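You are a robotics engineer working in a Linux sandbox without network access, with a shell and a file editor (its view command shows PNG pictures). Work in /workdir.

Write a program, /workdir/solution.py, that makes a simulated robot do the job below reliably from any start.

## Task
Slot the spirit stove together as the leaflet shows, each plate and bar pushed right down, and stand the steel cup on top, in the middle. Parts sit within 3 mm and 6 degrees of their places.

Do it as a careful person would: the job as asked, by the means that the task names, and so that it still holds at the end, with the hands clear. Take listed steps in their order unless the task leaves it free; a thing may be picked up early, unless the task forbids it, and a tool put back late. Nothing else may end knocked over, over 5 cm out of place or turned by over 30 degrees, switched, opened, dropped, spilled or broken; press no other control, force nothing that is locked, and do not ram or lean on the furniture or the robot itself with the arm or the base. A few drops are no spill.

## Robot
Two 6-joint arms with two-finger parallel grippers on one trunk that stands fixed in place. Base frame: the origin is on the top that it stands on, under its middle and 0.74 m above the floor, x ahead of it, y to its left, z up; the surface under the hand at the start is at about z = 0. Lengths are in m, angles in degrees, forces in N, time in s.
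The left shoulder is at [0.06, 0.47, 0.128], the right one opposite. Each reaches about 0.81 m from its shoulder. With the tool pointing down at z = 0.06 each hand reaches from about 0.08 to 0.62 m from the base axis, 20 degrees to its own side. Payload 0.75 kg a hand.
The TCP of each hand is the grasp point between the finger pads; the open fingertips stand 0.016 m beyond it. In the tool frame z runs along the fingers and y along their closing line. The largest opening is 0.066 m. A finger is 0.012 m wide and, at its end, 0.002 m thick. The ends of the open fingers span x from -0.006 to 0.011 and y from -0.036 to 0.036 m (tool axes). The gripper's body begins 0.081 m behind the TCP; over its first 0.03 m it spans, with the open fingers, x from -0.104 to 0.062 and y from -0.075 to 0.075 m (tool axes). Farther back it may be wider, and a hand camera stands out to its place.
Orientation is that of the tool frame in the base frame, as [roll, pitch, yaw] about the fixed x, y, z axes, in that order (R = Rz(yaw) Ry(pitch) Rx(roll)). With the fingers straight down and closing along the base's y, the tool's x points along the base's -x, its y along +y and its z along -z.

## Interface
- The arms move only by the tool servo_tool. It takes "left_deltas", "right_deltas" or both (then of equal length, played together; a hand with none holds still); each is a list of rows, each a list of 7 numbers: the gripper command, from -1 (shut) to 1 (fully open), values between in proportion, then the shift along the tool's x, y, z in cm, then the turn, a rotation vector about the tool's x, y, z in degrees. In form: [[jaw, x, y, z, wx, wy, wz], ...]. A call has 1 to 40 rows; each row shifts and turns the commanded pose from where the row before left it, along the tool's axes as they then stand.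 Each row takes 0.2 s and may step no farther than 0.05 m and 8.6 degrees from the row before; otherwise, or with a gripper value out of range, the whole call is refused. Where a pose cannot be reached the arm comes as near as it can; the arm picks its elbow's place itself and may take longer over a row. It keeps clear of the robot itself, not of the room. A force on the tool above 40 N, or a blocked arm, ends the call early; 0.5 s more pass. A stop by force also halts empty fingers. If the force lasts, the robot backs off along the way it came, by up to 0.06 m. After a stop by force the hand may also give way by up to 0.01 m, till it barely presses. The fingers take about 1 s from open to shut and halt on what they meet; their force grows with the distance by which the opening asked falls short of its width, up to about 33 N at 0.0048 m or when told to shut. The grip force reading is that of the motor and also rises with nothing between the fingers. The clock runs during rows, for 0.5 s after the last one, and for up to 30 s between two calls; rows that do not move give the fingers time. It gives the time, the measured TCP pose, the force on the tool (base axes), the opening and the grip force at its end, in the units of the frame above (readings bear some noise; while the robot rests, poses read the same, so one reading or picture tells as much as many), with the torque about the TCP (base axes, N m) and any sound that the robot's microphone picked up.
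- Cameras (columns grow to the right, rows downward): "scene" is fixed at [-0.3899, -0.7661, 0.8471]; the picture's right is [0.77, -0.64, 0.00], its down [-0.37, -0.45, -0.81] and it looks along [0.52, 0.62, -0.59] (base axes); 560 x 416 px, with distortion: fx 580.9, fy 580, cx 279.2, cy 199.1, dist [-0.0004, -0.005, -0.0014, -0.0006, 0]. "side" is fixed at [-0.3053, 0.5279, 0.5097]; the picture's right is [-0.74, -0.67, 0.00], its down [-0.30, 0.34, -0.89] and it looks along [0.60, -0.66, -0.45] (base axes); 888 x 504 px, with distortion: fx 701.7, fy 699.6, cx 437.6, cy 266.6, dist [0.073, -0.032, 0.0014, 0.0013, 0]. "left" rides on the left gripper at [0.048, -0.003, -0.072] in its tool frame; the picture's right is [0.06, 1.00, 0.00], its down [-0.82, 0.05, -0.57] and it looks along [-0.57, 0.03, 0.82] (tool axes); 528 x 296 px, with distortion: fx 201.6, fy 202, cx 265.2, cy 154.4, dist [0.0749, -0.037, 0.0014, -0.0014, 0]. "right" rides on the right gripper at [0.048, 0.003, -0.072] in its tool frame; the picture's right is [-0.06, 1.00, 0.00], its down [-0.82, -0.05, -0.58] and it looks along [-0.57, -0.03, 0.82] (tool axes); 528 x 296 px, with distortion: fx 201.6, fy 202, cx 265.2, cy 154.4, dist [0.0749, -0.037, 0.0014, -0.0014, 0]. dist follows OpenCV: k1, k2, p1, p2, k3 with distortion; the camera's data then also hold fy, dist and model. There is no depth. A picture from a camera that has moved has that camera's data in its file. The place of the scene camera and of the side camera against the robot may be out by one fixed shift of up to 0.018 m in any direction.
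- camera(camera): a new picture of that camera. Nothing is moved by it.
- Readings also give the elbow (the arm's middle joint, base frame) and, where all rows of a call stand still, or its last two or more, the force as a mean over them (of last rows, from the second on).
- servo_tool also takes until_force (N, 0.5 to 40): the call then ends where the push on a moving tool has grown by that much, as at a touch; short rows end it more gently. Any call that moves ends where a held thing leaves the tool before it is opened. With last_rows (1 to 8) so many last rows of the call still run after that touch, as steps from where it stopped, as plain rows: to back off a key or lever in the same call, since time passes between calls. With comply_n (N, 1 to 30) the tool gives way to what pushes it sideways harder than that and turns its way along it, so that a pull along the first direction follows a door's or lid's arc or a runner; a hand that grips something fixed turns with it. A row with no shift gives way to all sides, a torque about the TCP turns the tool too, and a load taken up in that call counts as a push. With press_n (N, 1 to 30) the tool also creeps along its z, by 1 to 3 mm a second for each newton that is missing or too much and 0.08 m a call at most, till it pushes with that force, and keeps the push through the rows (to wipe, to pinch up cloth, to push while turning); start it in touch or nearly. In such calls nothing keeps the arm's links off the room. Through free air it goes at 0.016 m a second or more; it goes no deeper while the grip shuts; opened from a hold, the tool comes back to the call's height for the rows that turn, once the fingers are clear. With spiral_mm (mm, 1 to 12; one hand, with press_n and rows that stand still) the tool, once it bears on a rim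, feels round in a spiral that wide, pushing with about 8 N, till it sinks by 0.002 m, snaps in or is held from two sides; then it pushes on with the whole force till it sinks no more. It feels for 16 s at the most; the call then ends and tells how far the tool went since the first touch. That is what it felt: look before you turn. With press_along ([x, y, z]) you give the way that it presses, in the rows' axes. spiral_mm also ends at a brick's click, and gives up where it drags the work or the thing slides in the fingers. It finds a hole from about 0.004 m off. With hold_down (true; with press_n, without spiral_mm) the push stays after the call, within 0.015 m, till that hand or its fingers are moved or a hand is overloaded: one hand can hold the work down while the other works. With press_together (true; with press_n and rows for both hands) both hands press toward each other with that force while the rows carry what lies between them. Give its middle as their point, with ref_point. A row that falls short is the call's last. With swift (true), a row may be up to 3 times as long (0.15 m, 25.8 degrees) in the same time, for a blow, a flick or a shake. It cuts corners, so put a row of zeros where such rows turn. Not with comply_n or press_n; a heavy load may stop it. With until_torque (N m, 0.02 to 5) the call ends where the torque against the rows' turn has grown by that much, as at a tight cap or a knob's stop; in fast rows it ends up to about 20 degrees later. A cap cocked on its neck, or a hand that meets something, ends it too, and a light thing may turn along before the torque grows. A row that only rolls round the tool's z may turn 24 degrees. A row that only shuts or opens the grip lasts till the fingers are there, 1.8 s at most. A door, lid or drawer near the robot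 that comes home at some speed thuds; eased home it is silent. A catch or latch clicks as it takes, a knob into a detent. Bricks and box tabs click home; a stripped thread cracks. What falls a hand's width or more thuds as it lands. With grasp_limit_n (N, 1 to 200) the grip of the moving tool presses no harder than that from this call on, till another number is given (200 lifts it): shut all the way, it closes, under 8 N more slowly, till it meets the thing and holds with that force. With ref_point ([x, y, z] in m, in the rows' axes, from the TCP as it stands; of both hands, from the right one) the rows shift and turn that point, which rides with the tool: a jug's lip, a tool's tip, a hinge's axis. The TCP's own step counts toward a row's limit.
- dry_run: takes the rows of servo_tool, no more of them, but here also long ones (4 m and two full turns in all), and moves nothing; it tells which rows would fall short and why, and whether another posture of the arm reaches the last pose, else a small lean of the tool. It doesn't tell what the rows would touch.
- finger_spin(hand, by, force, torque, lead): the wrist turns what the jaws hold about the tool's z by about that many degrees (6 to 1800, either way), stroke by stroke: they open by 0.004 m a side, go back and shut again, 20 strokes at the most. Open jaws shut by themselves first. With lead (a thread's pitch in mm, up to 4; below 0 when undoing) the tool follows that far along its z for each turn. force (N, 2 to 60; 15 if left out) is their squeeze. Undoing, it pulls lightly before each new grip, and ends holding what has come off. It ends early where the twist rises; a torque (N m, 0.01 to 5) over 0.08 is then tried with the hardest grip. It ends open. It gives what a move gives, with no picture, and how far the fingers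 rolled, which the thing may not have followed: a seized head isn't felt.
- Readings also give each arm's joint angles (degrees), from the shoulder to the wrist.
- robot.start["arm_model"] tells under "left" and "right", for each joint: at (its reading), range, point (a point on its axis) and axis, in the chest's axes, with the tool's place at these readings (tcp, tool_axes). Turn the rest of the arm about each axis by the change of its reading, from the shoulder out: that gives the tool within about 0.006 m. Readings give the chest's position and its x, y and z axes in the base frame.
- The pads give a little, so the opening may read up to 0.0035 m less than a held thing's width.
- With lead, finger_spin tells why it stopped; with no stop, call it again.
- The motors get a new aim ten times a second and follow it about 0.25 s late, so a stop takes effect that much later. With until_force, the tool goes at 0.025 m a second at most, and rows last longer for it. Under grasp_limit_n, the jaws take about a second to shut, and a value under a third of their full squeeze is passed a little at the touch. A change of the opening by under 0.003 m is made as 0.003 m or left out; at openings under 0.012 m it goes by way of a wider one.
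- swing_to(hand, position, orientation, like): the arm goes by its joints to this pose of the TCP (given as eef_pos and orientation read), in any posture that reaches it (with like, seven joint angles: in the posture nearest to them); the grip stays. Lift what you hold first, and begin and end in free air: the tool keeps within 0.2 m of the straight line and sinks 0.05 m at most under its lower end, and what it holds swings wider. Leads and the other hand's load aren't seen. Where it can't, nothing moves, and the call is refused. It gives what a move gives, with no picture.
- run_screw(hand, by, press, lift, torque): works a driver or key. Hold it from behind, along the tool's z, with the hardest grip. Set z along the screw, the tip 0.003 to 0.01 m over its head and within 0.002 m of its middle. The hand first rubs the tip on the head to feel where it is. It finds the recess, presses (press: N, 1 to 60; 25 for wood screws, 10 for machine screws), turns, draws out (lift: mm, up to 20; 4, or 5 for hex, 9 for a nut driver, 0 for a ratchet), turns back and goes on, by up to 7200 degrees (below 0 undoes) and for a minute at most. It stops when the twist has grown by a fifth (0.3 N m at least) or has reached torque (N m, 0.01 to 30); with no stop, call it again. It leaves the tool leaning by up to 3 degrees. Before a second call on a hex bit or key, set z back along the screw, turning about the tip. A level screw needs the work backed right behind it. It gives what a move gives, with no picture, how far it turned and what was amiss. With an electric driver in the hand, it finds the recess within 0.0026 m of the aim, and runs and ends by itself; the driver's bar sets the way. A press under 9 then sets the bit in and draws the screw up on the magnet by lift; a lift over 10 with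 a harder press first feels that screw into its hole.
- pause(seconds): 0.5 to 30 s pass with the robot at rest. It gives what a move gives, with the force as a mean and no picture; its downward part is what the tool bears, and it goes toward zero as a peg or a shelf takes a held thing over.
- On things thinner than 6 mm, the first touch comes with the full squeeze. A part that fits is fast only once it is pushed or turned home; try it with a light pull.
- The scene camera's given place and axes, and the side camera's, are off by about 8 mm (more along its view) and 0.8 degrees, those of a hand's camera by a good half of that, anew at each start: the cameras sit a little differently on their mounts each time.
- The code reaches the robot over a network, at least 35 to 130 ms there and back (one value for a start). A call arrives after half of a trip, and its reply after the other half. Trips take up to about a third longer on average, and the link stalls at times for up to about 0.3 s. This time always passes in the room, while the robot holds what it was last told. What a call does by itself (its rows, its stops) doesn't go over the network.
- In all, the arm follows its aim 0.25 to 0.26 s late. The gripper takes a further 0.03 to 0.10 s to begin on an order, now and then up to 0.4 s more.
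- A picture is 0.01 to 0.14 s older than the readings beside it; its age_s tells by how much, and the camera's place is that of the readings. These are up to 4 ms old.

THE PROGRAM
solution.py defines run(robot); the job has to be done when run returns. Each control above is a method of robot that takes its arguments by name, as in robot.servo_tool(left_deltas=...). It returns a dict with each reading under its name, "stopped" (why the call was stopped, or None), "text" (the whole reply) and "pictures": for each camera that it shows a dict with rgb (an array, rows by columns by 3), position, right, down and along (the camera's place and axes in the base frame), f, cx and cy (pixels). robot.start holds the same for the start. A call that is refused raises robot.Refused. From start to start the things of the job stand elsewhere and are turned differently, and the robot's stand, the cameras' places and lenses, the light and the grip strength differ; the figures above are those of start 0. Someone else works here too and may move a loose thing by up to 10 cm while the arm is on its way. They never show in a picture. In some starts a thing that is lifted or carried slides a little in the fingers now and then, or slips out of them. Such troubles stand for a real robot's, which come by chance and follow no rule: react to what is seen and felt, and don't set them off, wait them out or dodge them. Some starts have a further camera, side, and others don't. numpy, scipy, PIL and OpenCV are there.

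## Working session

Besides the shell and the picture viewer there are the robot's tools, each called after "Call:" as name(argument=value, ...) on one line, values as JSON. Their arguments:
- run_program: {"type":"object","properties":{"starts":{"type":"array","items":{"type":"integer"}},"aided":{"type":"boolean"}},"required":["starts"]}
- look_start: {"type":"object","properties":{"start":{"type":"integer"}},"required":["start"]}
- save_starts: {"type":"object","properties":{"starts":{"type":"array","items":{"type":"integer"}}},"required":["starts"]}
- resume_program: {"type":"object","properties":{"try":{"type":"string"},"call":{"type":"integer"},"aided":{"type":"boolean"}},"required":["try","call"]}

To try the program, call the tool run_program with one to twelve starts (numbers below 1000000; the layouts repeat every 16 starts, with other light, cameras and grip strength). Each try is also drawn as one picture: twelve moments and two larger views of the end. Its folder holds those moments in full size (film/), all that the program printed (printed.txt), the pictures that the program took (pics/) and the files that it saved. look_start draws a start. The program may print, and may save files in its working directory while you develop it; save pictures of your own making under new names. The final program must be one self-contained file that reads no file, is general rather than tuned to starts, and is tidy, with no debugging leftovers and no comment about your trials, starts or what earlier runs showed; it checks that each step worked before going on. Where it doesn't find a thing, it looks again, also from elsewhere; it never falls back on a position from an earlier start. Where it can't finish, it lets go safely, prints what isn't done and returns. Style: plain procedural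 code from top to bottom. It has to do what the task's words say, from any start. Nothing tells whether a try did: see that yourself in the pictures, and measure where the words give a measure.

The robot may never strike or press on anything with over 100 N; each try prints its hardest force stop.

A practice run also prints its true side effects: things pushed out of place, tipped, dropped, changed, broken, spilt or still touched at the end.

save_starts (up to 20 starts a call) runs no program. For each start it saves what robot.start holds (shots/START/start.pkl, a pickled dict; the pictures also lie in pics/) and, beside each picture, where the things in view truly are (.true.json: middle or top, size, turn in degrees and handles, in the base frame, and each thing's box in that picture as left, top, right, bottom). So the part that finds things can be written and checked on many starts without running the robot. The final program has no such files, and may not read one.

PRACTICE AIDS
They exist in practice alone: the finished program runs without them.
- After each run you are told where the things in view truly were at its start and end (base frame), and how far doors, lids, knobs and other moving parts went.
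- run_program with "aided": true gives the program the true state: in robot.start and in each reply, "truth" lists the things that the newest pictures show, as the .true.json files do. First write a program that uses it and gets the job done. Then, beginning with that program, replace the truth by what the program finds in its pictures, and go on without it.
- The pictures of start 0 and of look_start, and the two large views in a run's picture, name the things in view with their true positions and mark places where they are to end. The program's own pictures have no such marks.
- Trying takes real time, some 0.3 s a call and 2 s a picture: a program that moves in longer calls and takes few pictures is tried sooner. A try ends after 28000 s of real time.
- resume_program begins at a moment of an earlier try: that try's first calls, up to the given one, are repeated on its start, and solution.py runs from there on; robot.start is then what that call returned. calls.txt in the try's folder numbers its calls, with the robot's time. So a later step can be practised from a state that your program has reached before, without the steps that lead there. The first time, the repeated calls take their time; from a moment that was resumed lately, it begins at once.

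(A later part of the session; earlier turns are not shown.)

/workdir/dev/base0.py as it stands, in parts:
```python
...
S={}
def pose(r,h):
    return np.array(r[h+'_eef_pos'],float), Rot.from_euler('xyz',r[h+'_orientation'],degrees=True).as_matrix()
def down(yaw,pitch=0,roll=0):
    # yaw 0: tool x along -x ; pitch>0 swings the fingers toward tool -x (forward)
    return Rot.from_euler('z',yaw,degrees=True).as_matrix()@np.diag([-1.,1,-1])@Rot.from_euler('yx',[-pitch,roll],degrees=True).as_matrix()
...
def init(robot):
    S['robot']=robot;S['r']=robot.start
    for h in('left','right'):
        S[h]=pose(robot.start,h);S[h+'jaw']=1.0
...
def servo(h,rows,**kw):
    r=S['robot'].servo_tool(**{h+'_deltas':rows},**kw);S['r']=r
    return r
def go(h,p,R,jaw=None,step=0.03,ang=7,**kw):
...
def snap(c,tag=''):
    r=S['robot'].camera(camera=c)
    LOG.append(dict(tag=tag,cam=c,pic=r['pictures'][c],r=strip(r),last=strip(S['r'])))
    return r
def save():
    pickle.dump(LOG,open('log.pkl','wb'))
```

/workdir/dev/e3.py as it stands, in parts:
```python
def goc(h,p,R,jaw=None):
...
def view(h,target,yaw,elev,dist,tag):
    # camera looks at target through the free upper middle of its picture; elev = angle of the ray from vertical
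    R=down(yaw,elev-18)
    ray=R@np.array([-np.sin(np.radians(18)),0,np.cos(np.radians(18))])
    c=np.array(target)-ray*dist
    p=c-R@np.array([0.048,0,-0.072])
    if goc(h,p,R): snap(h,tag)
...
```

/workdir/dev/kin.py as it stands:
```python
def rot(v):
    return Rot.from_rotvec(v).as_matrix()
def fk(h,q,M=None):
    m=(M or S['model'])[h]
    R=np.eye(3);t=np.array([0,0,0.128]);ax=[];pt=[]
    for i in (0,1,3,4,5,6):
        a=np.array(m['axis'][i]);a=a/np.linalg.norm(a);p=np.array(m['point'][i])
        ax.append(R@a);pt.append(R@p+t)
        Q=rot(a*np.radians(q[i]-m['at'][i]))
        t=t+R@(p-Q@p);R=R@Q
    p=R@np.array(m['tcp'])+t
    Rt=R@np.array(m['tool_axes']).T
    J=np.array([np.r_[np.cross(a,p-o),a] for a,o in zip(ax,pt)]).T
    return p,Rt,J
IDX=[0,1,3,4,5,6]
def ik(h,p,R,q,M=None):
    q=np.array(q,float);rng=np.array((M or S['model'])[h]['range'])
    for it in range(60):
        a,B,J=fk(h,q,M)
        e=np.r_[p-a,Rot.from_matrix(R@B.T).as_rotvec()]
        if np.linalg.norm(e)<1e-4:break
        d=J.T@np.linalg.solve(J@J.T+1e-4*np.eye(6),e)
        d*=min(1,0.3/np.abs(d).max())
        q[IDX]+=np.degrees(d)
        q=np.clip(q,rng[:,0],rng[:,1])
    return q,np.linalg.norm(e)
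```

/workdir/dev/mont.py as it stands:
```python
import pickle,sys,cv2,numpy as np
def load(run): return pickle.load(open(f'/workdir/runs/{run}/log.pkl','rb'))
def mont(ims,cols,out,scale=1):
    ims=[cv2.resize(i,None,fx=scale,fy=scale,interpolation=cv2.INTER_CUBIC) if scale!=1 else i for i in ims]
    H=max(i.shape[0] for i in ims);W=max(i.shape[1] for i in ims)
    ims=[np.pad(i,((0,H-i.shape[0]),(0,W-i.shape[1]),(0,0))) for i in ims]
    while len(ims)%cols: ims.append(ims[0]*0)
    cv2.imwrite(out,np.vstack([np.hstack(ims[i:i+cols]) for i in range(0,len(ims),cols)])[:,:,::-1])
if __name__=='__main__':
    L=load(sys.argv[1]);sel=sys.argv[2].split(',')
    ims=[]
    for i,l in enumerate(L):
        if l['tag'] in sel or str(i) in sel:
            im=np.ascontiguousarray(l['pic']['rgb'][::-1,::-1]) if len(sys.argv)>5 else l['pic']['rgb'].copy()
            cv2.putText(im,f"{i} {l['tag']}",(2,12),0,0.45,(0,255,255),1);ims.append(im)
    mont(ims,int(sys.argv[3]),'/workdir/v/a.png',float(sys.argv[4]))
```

View /workdir/v/a.png

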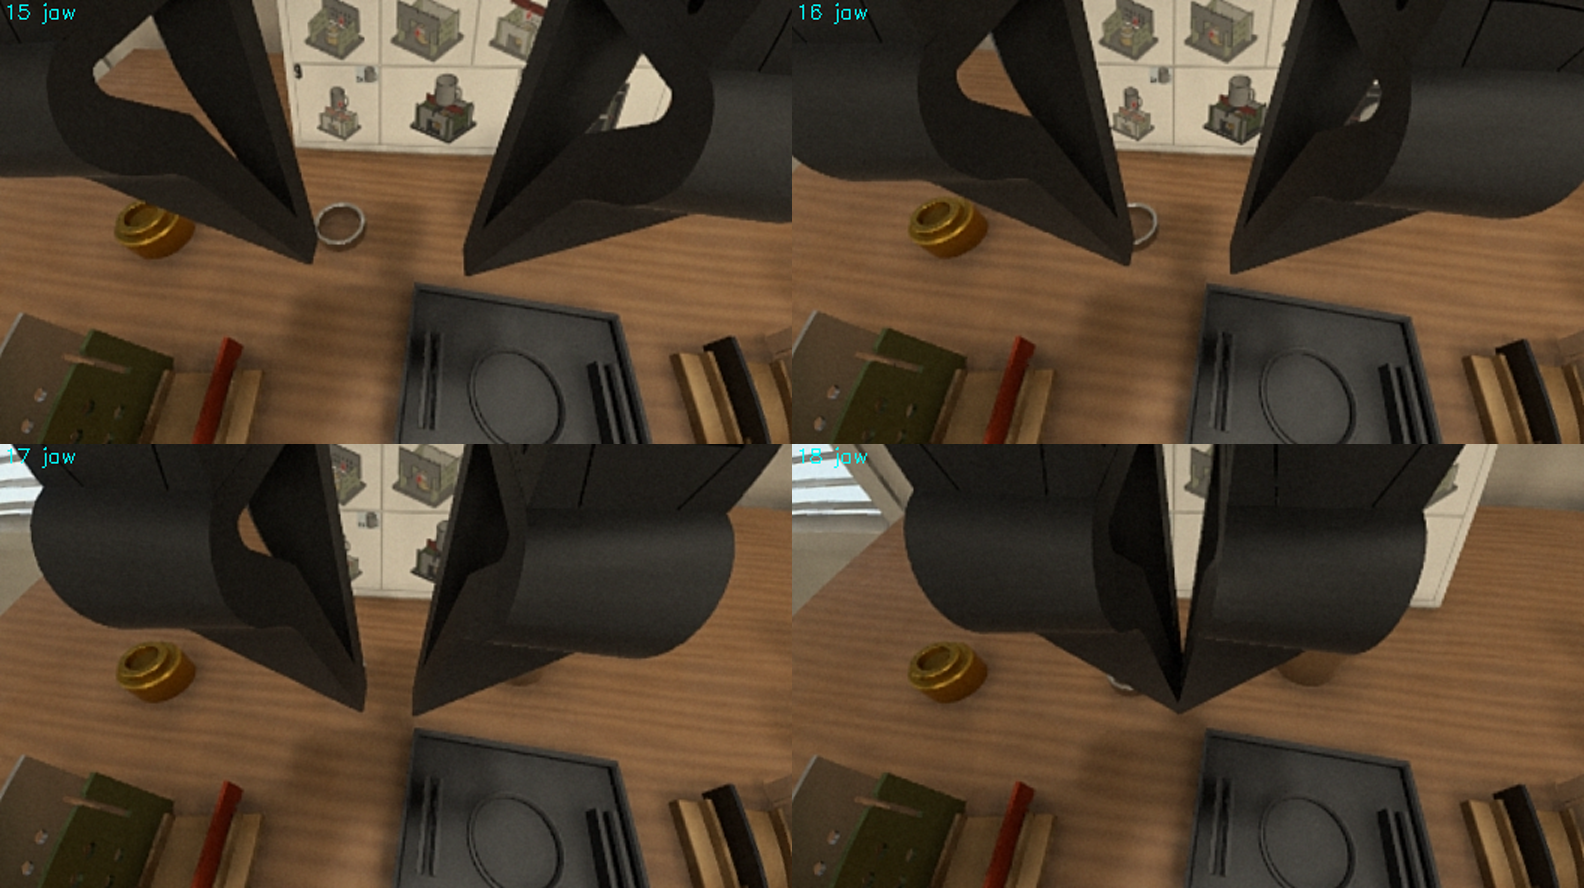

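```bash
cd /workdir; python3 - <<'EOF'
s=open('dev/e3.py').read()
open('dev/base1.py','w').write(s[:s.index('def run')])
EOF
cat > dev/e4.py <<'EOF'
def fine(h,p,R,n=2):
    p=np.array(p,float)
    goc(h,p,R)
    for i in range(n):
        pm,Rm=pose(S['r'],h)
        if np.linalg.norm(pm-p)<0.001:break
        go(h,S[h][0]+(p-pm),R@Rm.T@S[h][1])
def jaw(h,j):
    S[h+'jaw']=j
    r=servo(h,[[j,0,0,0,0,0,0]]*2);print('jaw',r[h+'_width'],r[h+'_gripper_force'],r['stopped'])
def tr(r,name):
    print('  TRUTH',[(t['centre'],t['yaw'],t['tilt']) for t in r['truth'] if t['name']==name])
def run(robot):
    init(robot);S['model']=robot.start['arm_model']
    T=robot.start['truth']
    try:
        goc('right',[0.25,-0.3,0.22],down(0))
        goc('left',[0.25,0.3,0.22],down(0))
        for name,h,k in (('side plate','left',0),('vent plate','left',1),('long pot bar','left',2),('door plate','right',0),('short pot bar','right',2)):
            o='right' if h=='left' else 'left';sg=1 if h=='left' else -1
            t=[t for t in T if t['name']==name and t['centre'][1]*sg>0][0]
            c=np.array(t['centre']);top=t['foot_top_z'][1];R=down(t['yaw'])
            goc(o,[0.25,-sg*0.25,0.22],down(sg*90,30))
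            goc(h,[c[0],c[1],0.2],R,-0.2)
            fine(h,[c[0],c[1],top+0.03],R);snap(h,'pre')
            fine(h,[c[0],c[1],top-0.003],R);snap(h,'at')
            at=S[h]
            jaw(h,-1);tr(snap(h,'held'),name);print(S['r']['text'][:400])
            goc(h,[c[0],c[1],0.2],R);tr(snap(h,'lift'),name);print(S['r'][h+'_eef_pos'],S['r'][h+'_orientation'])
            goc(h,[0.25,sg*0.07,0.2],down(0));tr(snap(h,'lift'),name);print(S['r'][h+'_eef_pos'],S['r'][h+'_orientation'])
            zc=0.2-(top-0.012)/2
            view(o,[0.25,sg*0.07,zc],sg*90,85,0.17,'face')
            view(o,[0.25,sg*0.07,zc],sg*90,88,0.13,'face')
            view(o,[0.30,sg*0.07,zc],sg*90,88,0.12,'face')
            view(o,[0.25,sg*0.07,zc],sg*90,85,0.2,'face')
            goc(o,[0.25,-sg*0.25,0.22],down(sg*90,30))
            goc(h,[c[0],c[1],0.2],R)
            fine(h,[c[0],c[1],top+0.02],R)
            fine(h,[c[0],c[1],top-0.002],R,1)
            jaw(h,-0.2);tr(snap(h,'back'),name)
            goc(h,[c[0],c[1],0.2],R,-0.2)
            jaw(h,1)
    finally:
        save()
EOF
cat dev/base0.py dev/kin.py dev/base1.py dev/e4.py > solution.py
```

```text
(no output)
```

Call:
run_program(starts=[5], aided=true)

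```text
start 5: the program ran to its end; ended at 160 s after 171 calls; force stops 0; side effects: none; picture: runs/006_start5/film.png
truly, at the start (base frame, m): stove pan middle [0.202, 0.011, 0.011], turned -83.0 degrees; side plate middle [0.239, 0.225, 0.05], turned 9.0 degrees; side plate middle [0.28, -0.262, 0.05], turned 1.0 degrees; door plate middle [0.279, -0.212, 0.05], turned 1.0 degrees; vent plate middle [0.231, 0.275, 0.05], turned 9.0 degrees; long pot bar middle [0.247, 0.176, 0.025], turned 9.0 degrees; short pot bar middle [0.278, -0.162, 0.025], turned 1.0 degrees; spirit burner middle [0.451, 0.179, 0.019], turned 166.0 degrees; flame ring middle [0.368, 0.072, 0.008], turned -159.0 degrees; steel cup middle [0.424, -0.179, 0.035], turned 65.0 degrees; plate rest middle [0.279, -0.212, 0.011], turned -89.0 degrees; plate rest middle [0.239, 0.225, 0.011], turned -81.0 degrees; stove leaflet middle [0.656, 0.093, 0.133], turned -90.0 degrees; penlight cell middle [0.265, -0.48, 0.012], turned -90.0 degrees; green flashlight middle [0.38, -0.535, 0.073], turned -81.0 degrees; penlight cell middle [0.265, -0.52, 0.012], turned -90.0 degrees
truly, at the end (base frame, m): stove pan middle [0.202, 0.011, 0.011], turned -83.0 degrees; side plate middle [0.24, 0.232, 0.023], turned 5.0 degrees; side plate middle [0.281, -0.257, 0.05], turned 1.0 degrees; door plate middle [0.283, -0.207, 0.05], turned 1.0 degrees; vent plate middle [0.237, 0.245, 0.026], turned 12.0 degrees; long pot bar middle [0.243, 0.172, 0.025], turned 5.0 degrees; short pot bar middle [0.279, -0.16, 0.025], turned 1.0 degrees; spirit burner middle [0.451, 0.179, 0.019], turned 166.0 degrees; flame ring middle [0.368, 0.072, 0.008], turned -159.0 degrees; steel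 cup middle [0.424, -0.179, 0.035], turned 65.0 degrees; plate rest middle [0.28, -0.21, 0.011], turned -89.0 degrees; plate rest middle [0.239, 0.222, 0.011], turned -85.0 degrees; penlight cell middle [0.265, -0.48, 0.012], turned -90.0 degrees; penlight cell middle [0.265, -0.52, 0.012], turned -90.0 degrees; green flashlight middle [0.38, -0.535, 0.073], turned -81.0 degrees; battery rest middle [0.265, -0.56, 0.004], turned -90.0 degrees
0.0276] err mm [1.2 1.2 5.3] rot [ 0.5 -0.7  0. ] F [-3.8, -4.9, 1.8] w 0.0261 None t 136.8 pics []
jaw 0.013 33.2 None
  TRUTH [([0.277, -0.162, 0.025], 1.0, 0)]
time: 137.9
left_eef_pos: [0.2507, 0.25, 0.2182]
left_orientation: [-179.6, 29.9, 90.0]
left_force: [3.7, -3.1, -1.9]
left_mean force: [4.24, -2.86, -1.25]
left_wrist_torque: [-0.04, -0.05, 0.01]
left_width: 0.0661
left_gripper_force: 0.1
left_joint angles: [32.2, -24.7, 0.0, 121.2, 27.0, 69.2, -64.5]
left_elbow: [0.0001, 0.508, 0.4251]
right_eef_pos: [0.2773, -0.1634, 0.0322]
right_orientation: [
go right [ 0.278 -0.162  0.2  ] err mm [ -0.9   0.1 -14. ] rot [-1.4  1.3  0. ] F [1.5, 2.6, -11.1] w 0.013 None t 139.8 pics []
  TRUTH [([0.278, -0.16, 0.179], 1.0, 1)]
[0.2771, -0.1619, 0.186] [-178.6, -1.3, -179.0]
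go right [ 0.25 -0.07  0.2 ] err mm [-1.5 -1.9 -0.5] rot [-0.1 -0.1  0.3] F [-6.8, -16.3, -9.6] w 0.013 None t 141.2 pics []
  TRUTH [([0.249, -0.069, 0.192], 0.0, 2)]
[0.2485, -0.0719, 0.1995] [-179.9, 0.1, -179.7]
go left [0.25   0.0143 0.2179] err mm [-0.1     3.1783  1.4319] rot [ 0.3 -0.5 -0. ] F [-5.2, 10.8, 0.7] w 0.0661 None t 143.5 pics []
go left [ 0.25   -0.0242  0.212 ] err mm [0.2    3.954  1.5833] rot [ 0.2 -0.5 -0.2] F [-4.9, 11.2, 0.6] w 0.0661 None t 144.5 pics []
go left [ 0.3    -0.0341  0.2117] err mm [-3.1     2.7479  1.2323] rot [ 0.1 -0.5  0.1] F [-8.7, 9.6, -0.6] w 0.0661 None t 145.5 pics []
go left [0.25   0.0442 0.2205] err mm [ 2.     -3.2075 -7.6827] rot [ 0.5  0.2 -0.2] F [6.1, -10.9, -1.6] w 0.0661 None t 146.9 pics []
go left [0.25 0.25 0.22] err mm [ 0.6 -0.9 -5.1] rot [-0.   1.1 -0.3] F [2.1, -2.5, -7.8] w 0.0661 None t 148.9 pics []
go right [ 0.278 -0.162  0.2  ] err mm [ -0.3   3.3 -10.5] rot [-1.5  0.9 -0.1] F [9.9, 15.2, 0.4] w 0.013 None t 150.3 pics []
go right [ 0.278 -0.162  0.058] err mm [-1.1  0.7  6.2] rot [ 0.3 -0.3  0. ] F [-0.7, 0.4, 3.6] w 0.013 None t 151.8 pics []
go right [ 0.2791 -0.1627  0.0518] err mm [-0.6  0.7  5.4] rot [ 0.3 -0.3 -0.1] F [-0.5, 0.9, 3.1] w 0.013 None t 152.6 pics []
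go right [ 0.278 -0.162  0.036] err mm [1.5 1.  6.4] rot [ 0.3 -0.3 -0.3] F [1.1, 1.3, 3.6] w 0.013 None t 153.3 pics []
go right [ 0.2765 -0.163   0.0296] err mm [1.9 1.5 6. ] rot [ 0.5 -0.5 -0.4] F [1.6, 2.5, 6.4] w 0.013 None t 154.1 pics []
jaw 0.0261 0.0 None
  TRUTH [([0.279, -0.16, 0.025], 1.0, 0)]
go right [ 0.278 -0.162  0.2  ] err mm [  0.3  -0.2 -12.1] rot [-1.7  0.8  0.1] F [1.3, 1.1, -7.2] w 0.0261 None t 157.9 pics []
jaw 0.0661 0.0 None
```

```bash
cd /workdir; grep -E "^jaw|TRUTH|SKIP|^\[" runs/006_start5/printed.txt | cut -c1-150; python3 dev/mont.py 006_start5 at,held,lift 4 0.8 flip; cp v/a.png v/b.png;  python3 dev/mont.py 006_start5 face 4 0.9 flip
```

```text
jaw 0.0023 33.4 None
  TRUTH [([0.239, 0.224, 0.05], 6.0, 0), ([0.28, -0.262, 0.05], 1.0, 0)]
  TRUTH [([0.24, 0.221, 0.159], 6.0, 0), ([0.28, -0.262, 0.05], 1.0, 0)]
[0.2401, 0.224, 0.191] [179.0, -0.5, -170.8]
  TRUTH [([0.249, 0.069, 0.169], -3.0, 1), ([0.28, -0.262, 0.05], 1.0, 0)]
[0.2492, 0.0726, 0.2008] [-179.9, 0.4, -179.7]
jaw 0.0264 0.5 None
  TRUTH [([0.241, 0.221, 0.048], 5.0, 23), ([0.28, -0.262, 0.05], 1.0, 0)]
jaw 0.0661 0.0 None
jaw 0.0023 32.9 None
  TRUTH [([0.233, 0.274, 0.05], 6.0, 0)]
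  TRUTH [([0.233, 0.272, 0.161], 5.0, 1)]
[0.23, 0.2749, 0.1925] [179.3, -0.5, -170.9]
  TRUTH [([0.252, 0.067, 0.169], -4.0, 1)]
[0.2499, 0.0721, 0.2012] [-179.7, 0.3, 179.9]
jaw 0.0267 0.1 None
  TRUTH [([0.236, 0.264, 0.062], 5.0, 7)]
jaw 0.0655 0.1 None
jaw 0.013 33.1 None
  TRUTH [([0.243, 0.174, 0.025], 6.0, 0)]
  TRUTH [([0.243, 0.173, 0.181], 5.0, 2)]
[0.2471, 0.1754, 0.1873] [178.5, -0.6, -171.0]
  TRUTH [([0.244, 0.07, 0.193], -3.0, 3)]
[0.2486, 0.073, 0.1993] [-180.0, 0.2, -179.6]
jaw 0.0261 0.1 None
  TRUTH [([0.243, 0.172, 0.025], 5.0, 0)]
jaw 0.0661 0.0 None
jaw 0.0023 32.7 None
  TRUTH [([0.279, -0.212, 0.05], 1.0, 0)]
  TRUTH [([0.28, -0.209, 0.157], 1.0, 1)]
[0.2792, -0.2106, 0.1885] [-178.9, -1.0, -178.9]
  TRUTH [([0.251, -0.069, 0.17], 0.0, 1)]
[0.2496, -0.0714, 0.2016] [-180.0, 0.3, -179.8]
jaw 0.0264 0.0 None
  TRUTH [([0.282, -0.216, 0.058], 2.0, 10)]
jaw 0.0661 0.0 None
jaw 0.013 33.2 None
  TRUTH [([0.277, -0.162, 0.025], 1.0, 0)]
  TRUTH [([0.278, -0.16, 0.179], 1.0, 1)]
[0.2771, -0.1619, 0.186] [-178.6, -1.3, -179.0]
  TRUTH [([0.249, -0.069, 0.192], 0.0, 2)]
[0.2485, -0.0719, 0.1995] [-179.9, 0.1, -179.7]
jaw 0.0261 0.0 None
  TRUTH [([0.279, -0.16, 0.025], 1.0, 0)]
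jaw 0.0661 0.0 None
```

View /workdir/v/a.png

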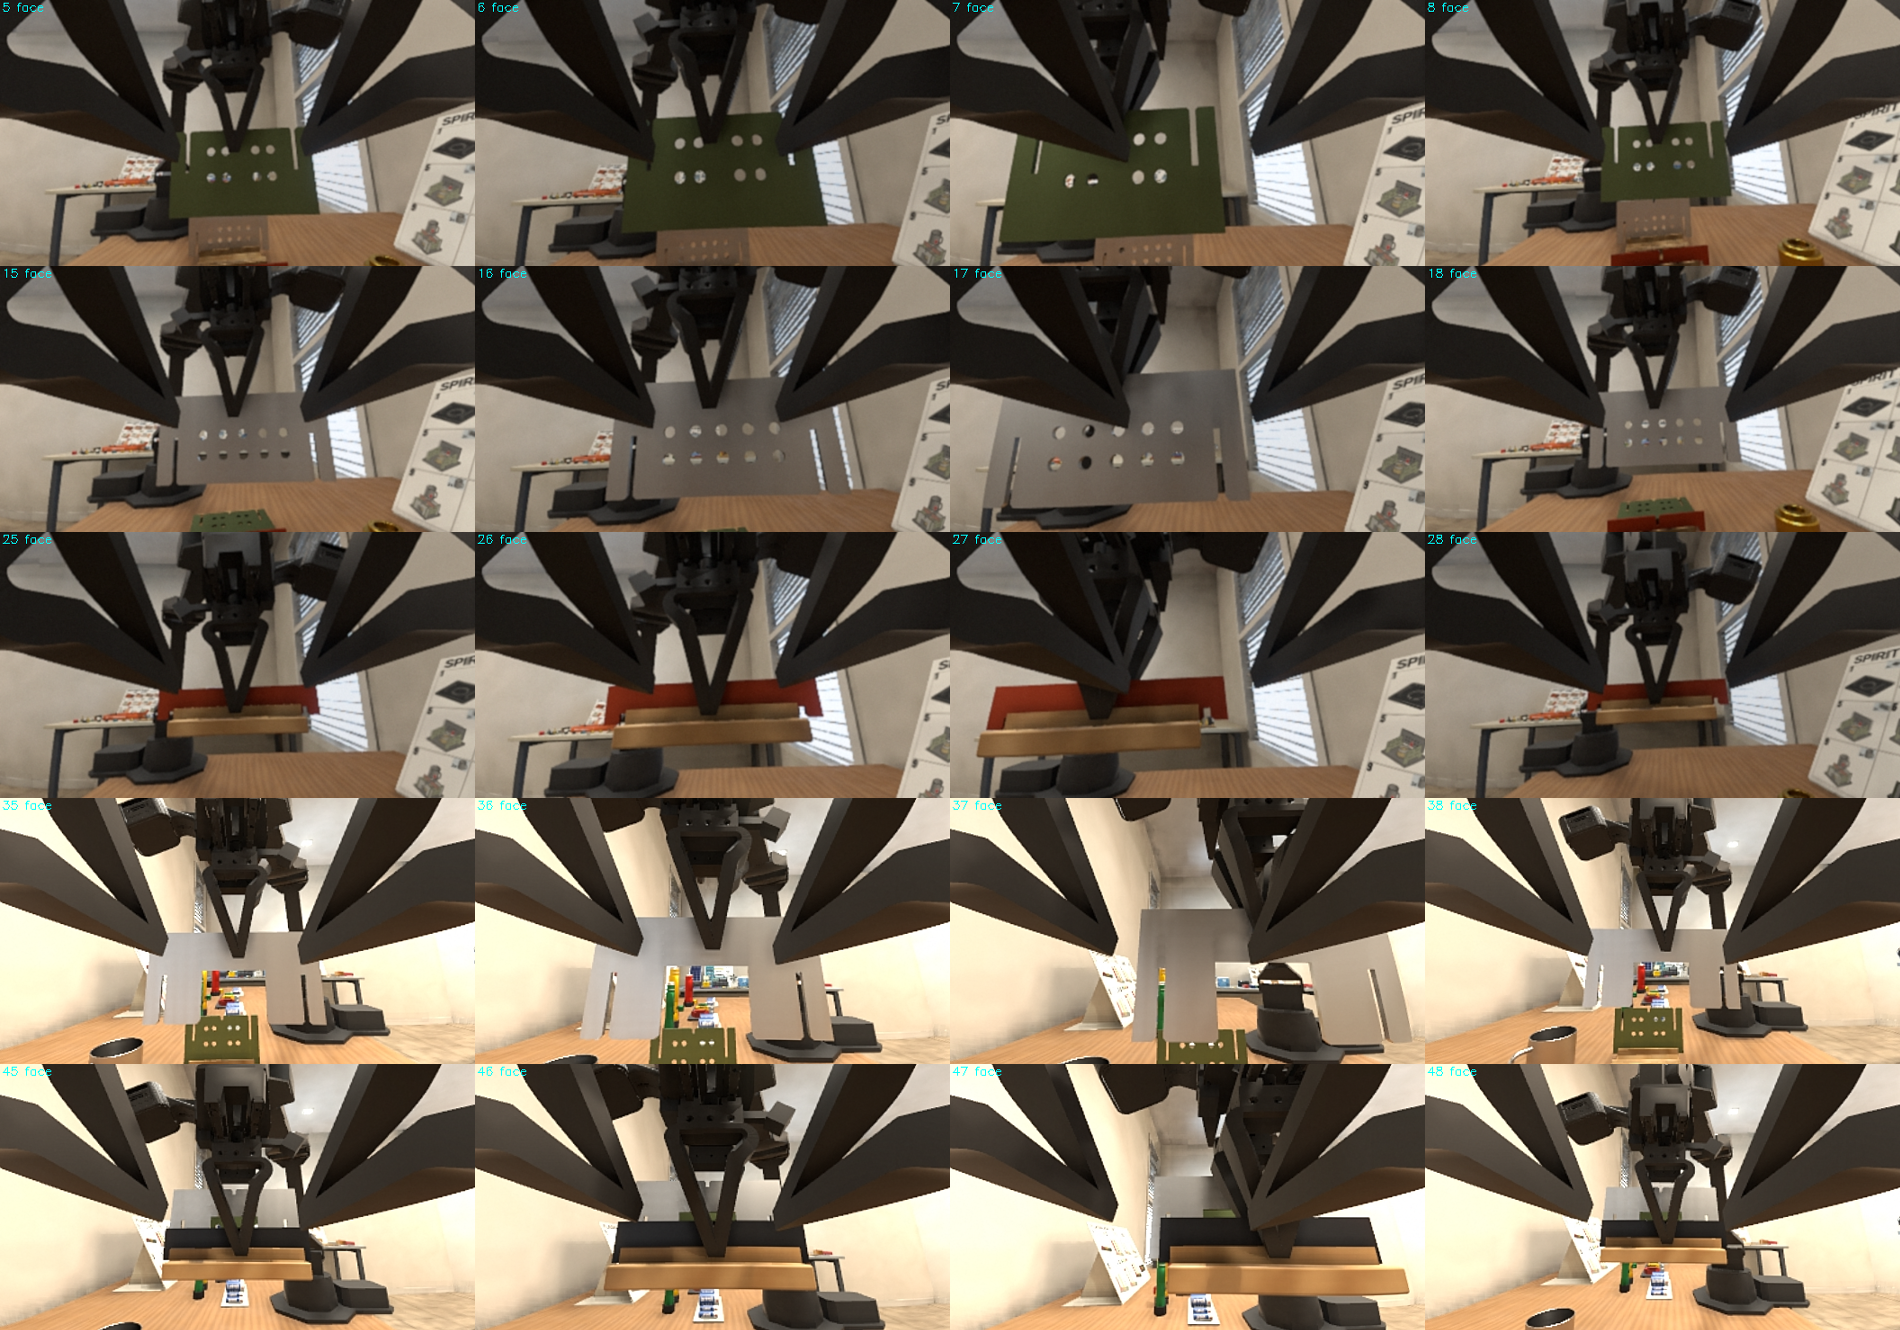

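```bash
cd /workdir
cat > dev/geo.py <<'EOF'
import numpy as np, cv2, pickle
from scipy.spatial.transform import Rotation as Rot
from scipy.optimize import least_squares
np.set_printoptions(precision=2, suppress=True, linewidth=170)
def camT(p):
    T=np.eye(4);R=np.c_[p['right'],p['down'],p['along']];u,_,v=np.linalg.svd(R);T[:3,:3]=u@v;T[:3,3]=np.array(p['position'])*1000;return T
def ex(d):
    T=np.eye(4);T[:3,:3]=Rot.from_rotvec(d[:3]).as_matrix();T[:3,3]=d[3:];return T
def lg(T): return np.r_[Rot.from_matrix(T[:3,:3]).as_rotvec(),T[:3,3]]
def ap(T,P): return P@T[:3,:3].T+T[:3,3]
inv=np.linalg.inv
def proj(p,C):
    z=np.maximum(C[...,2],1);x=C[...,0]/z;y=C[...,1]/z;r=np.minimum(x*x+y*y,2.6);k=p['dist']
    s=1+k[0]*r+k[1]*r*r
    return np.stack([p['f']*(x*s+2*k[2]*x*y+k[3]*(r+2*x*x))+p['cx'],p['fy']*(y*s+k[2]*(r+2*y*y)+2*k[3]*x*y)+p['cy']],-1)
def rectify(p,T,xs,zs):
    X,Z=np.meshgrid(xs,zs);P=np.stack([X,X*0,Z],-1)
    uv=proj(p,ap(T,P)).astype(np.float32)
    return cv2.remap(p['rgb'],uv[...,0],uv[...,1],cv2.INTER_CUBIC)
def flat(x,y,z,yaw):
    return ex([0,0,np.radians(yaw),x,y,z])
EOF
cat > dev/g1.py <<'EOF'
from geo import *
from mont import *
L=load('006_start5')
ims=[]
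for i,h,top,yaw in ((5,'left',76,-3),(7,'left',76,-3),(16,'left',76,-3),(36,'right',76,0),(26,'left',26,-3),(46,'right',26,0)):
    l=L[i];p=l['pic'];t=np.array(l['last'][h+'_eef_pos'])*1000
    T=inv(camT(p))@flat(t[0],t[1]-(3 if h=='left' else -2),t[2]+5-top,yaw)
    im=rectify(p,T,np.arange(-90,90,0.2),np.arange(top+10,-12 if top>30 else -72+10,-0.2))
    ims.append((np.clip(im/max(1,np.percentile(im,98)),0,1)**0.8*255).astype(np.uint8))
mont(ims,2,'/workdir/v/a.png')
EOF
cd dev; python3 g1.py
```

```text
(no output)
```

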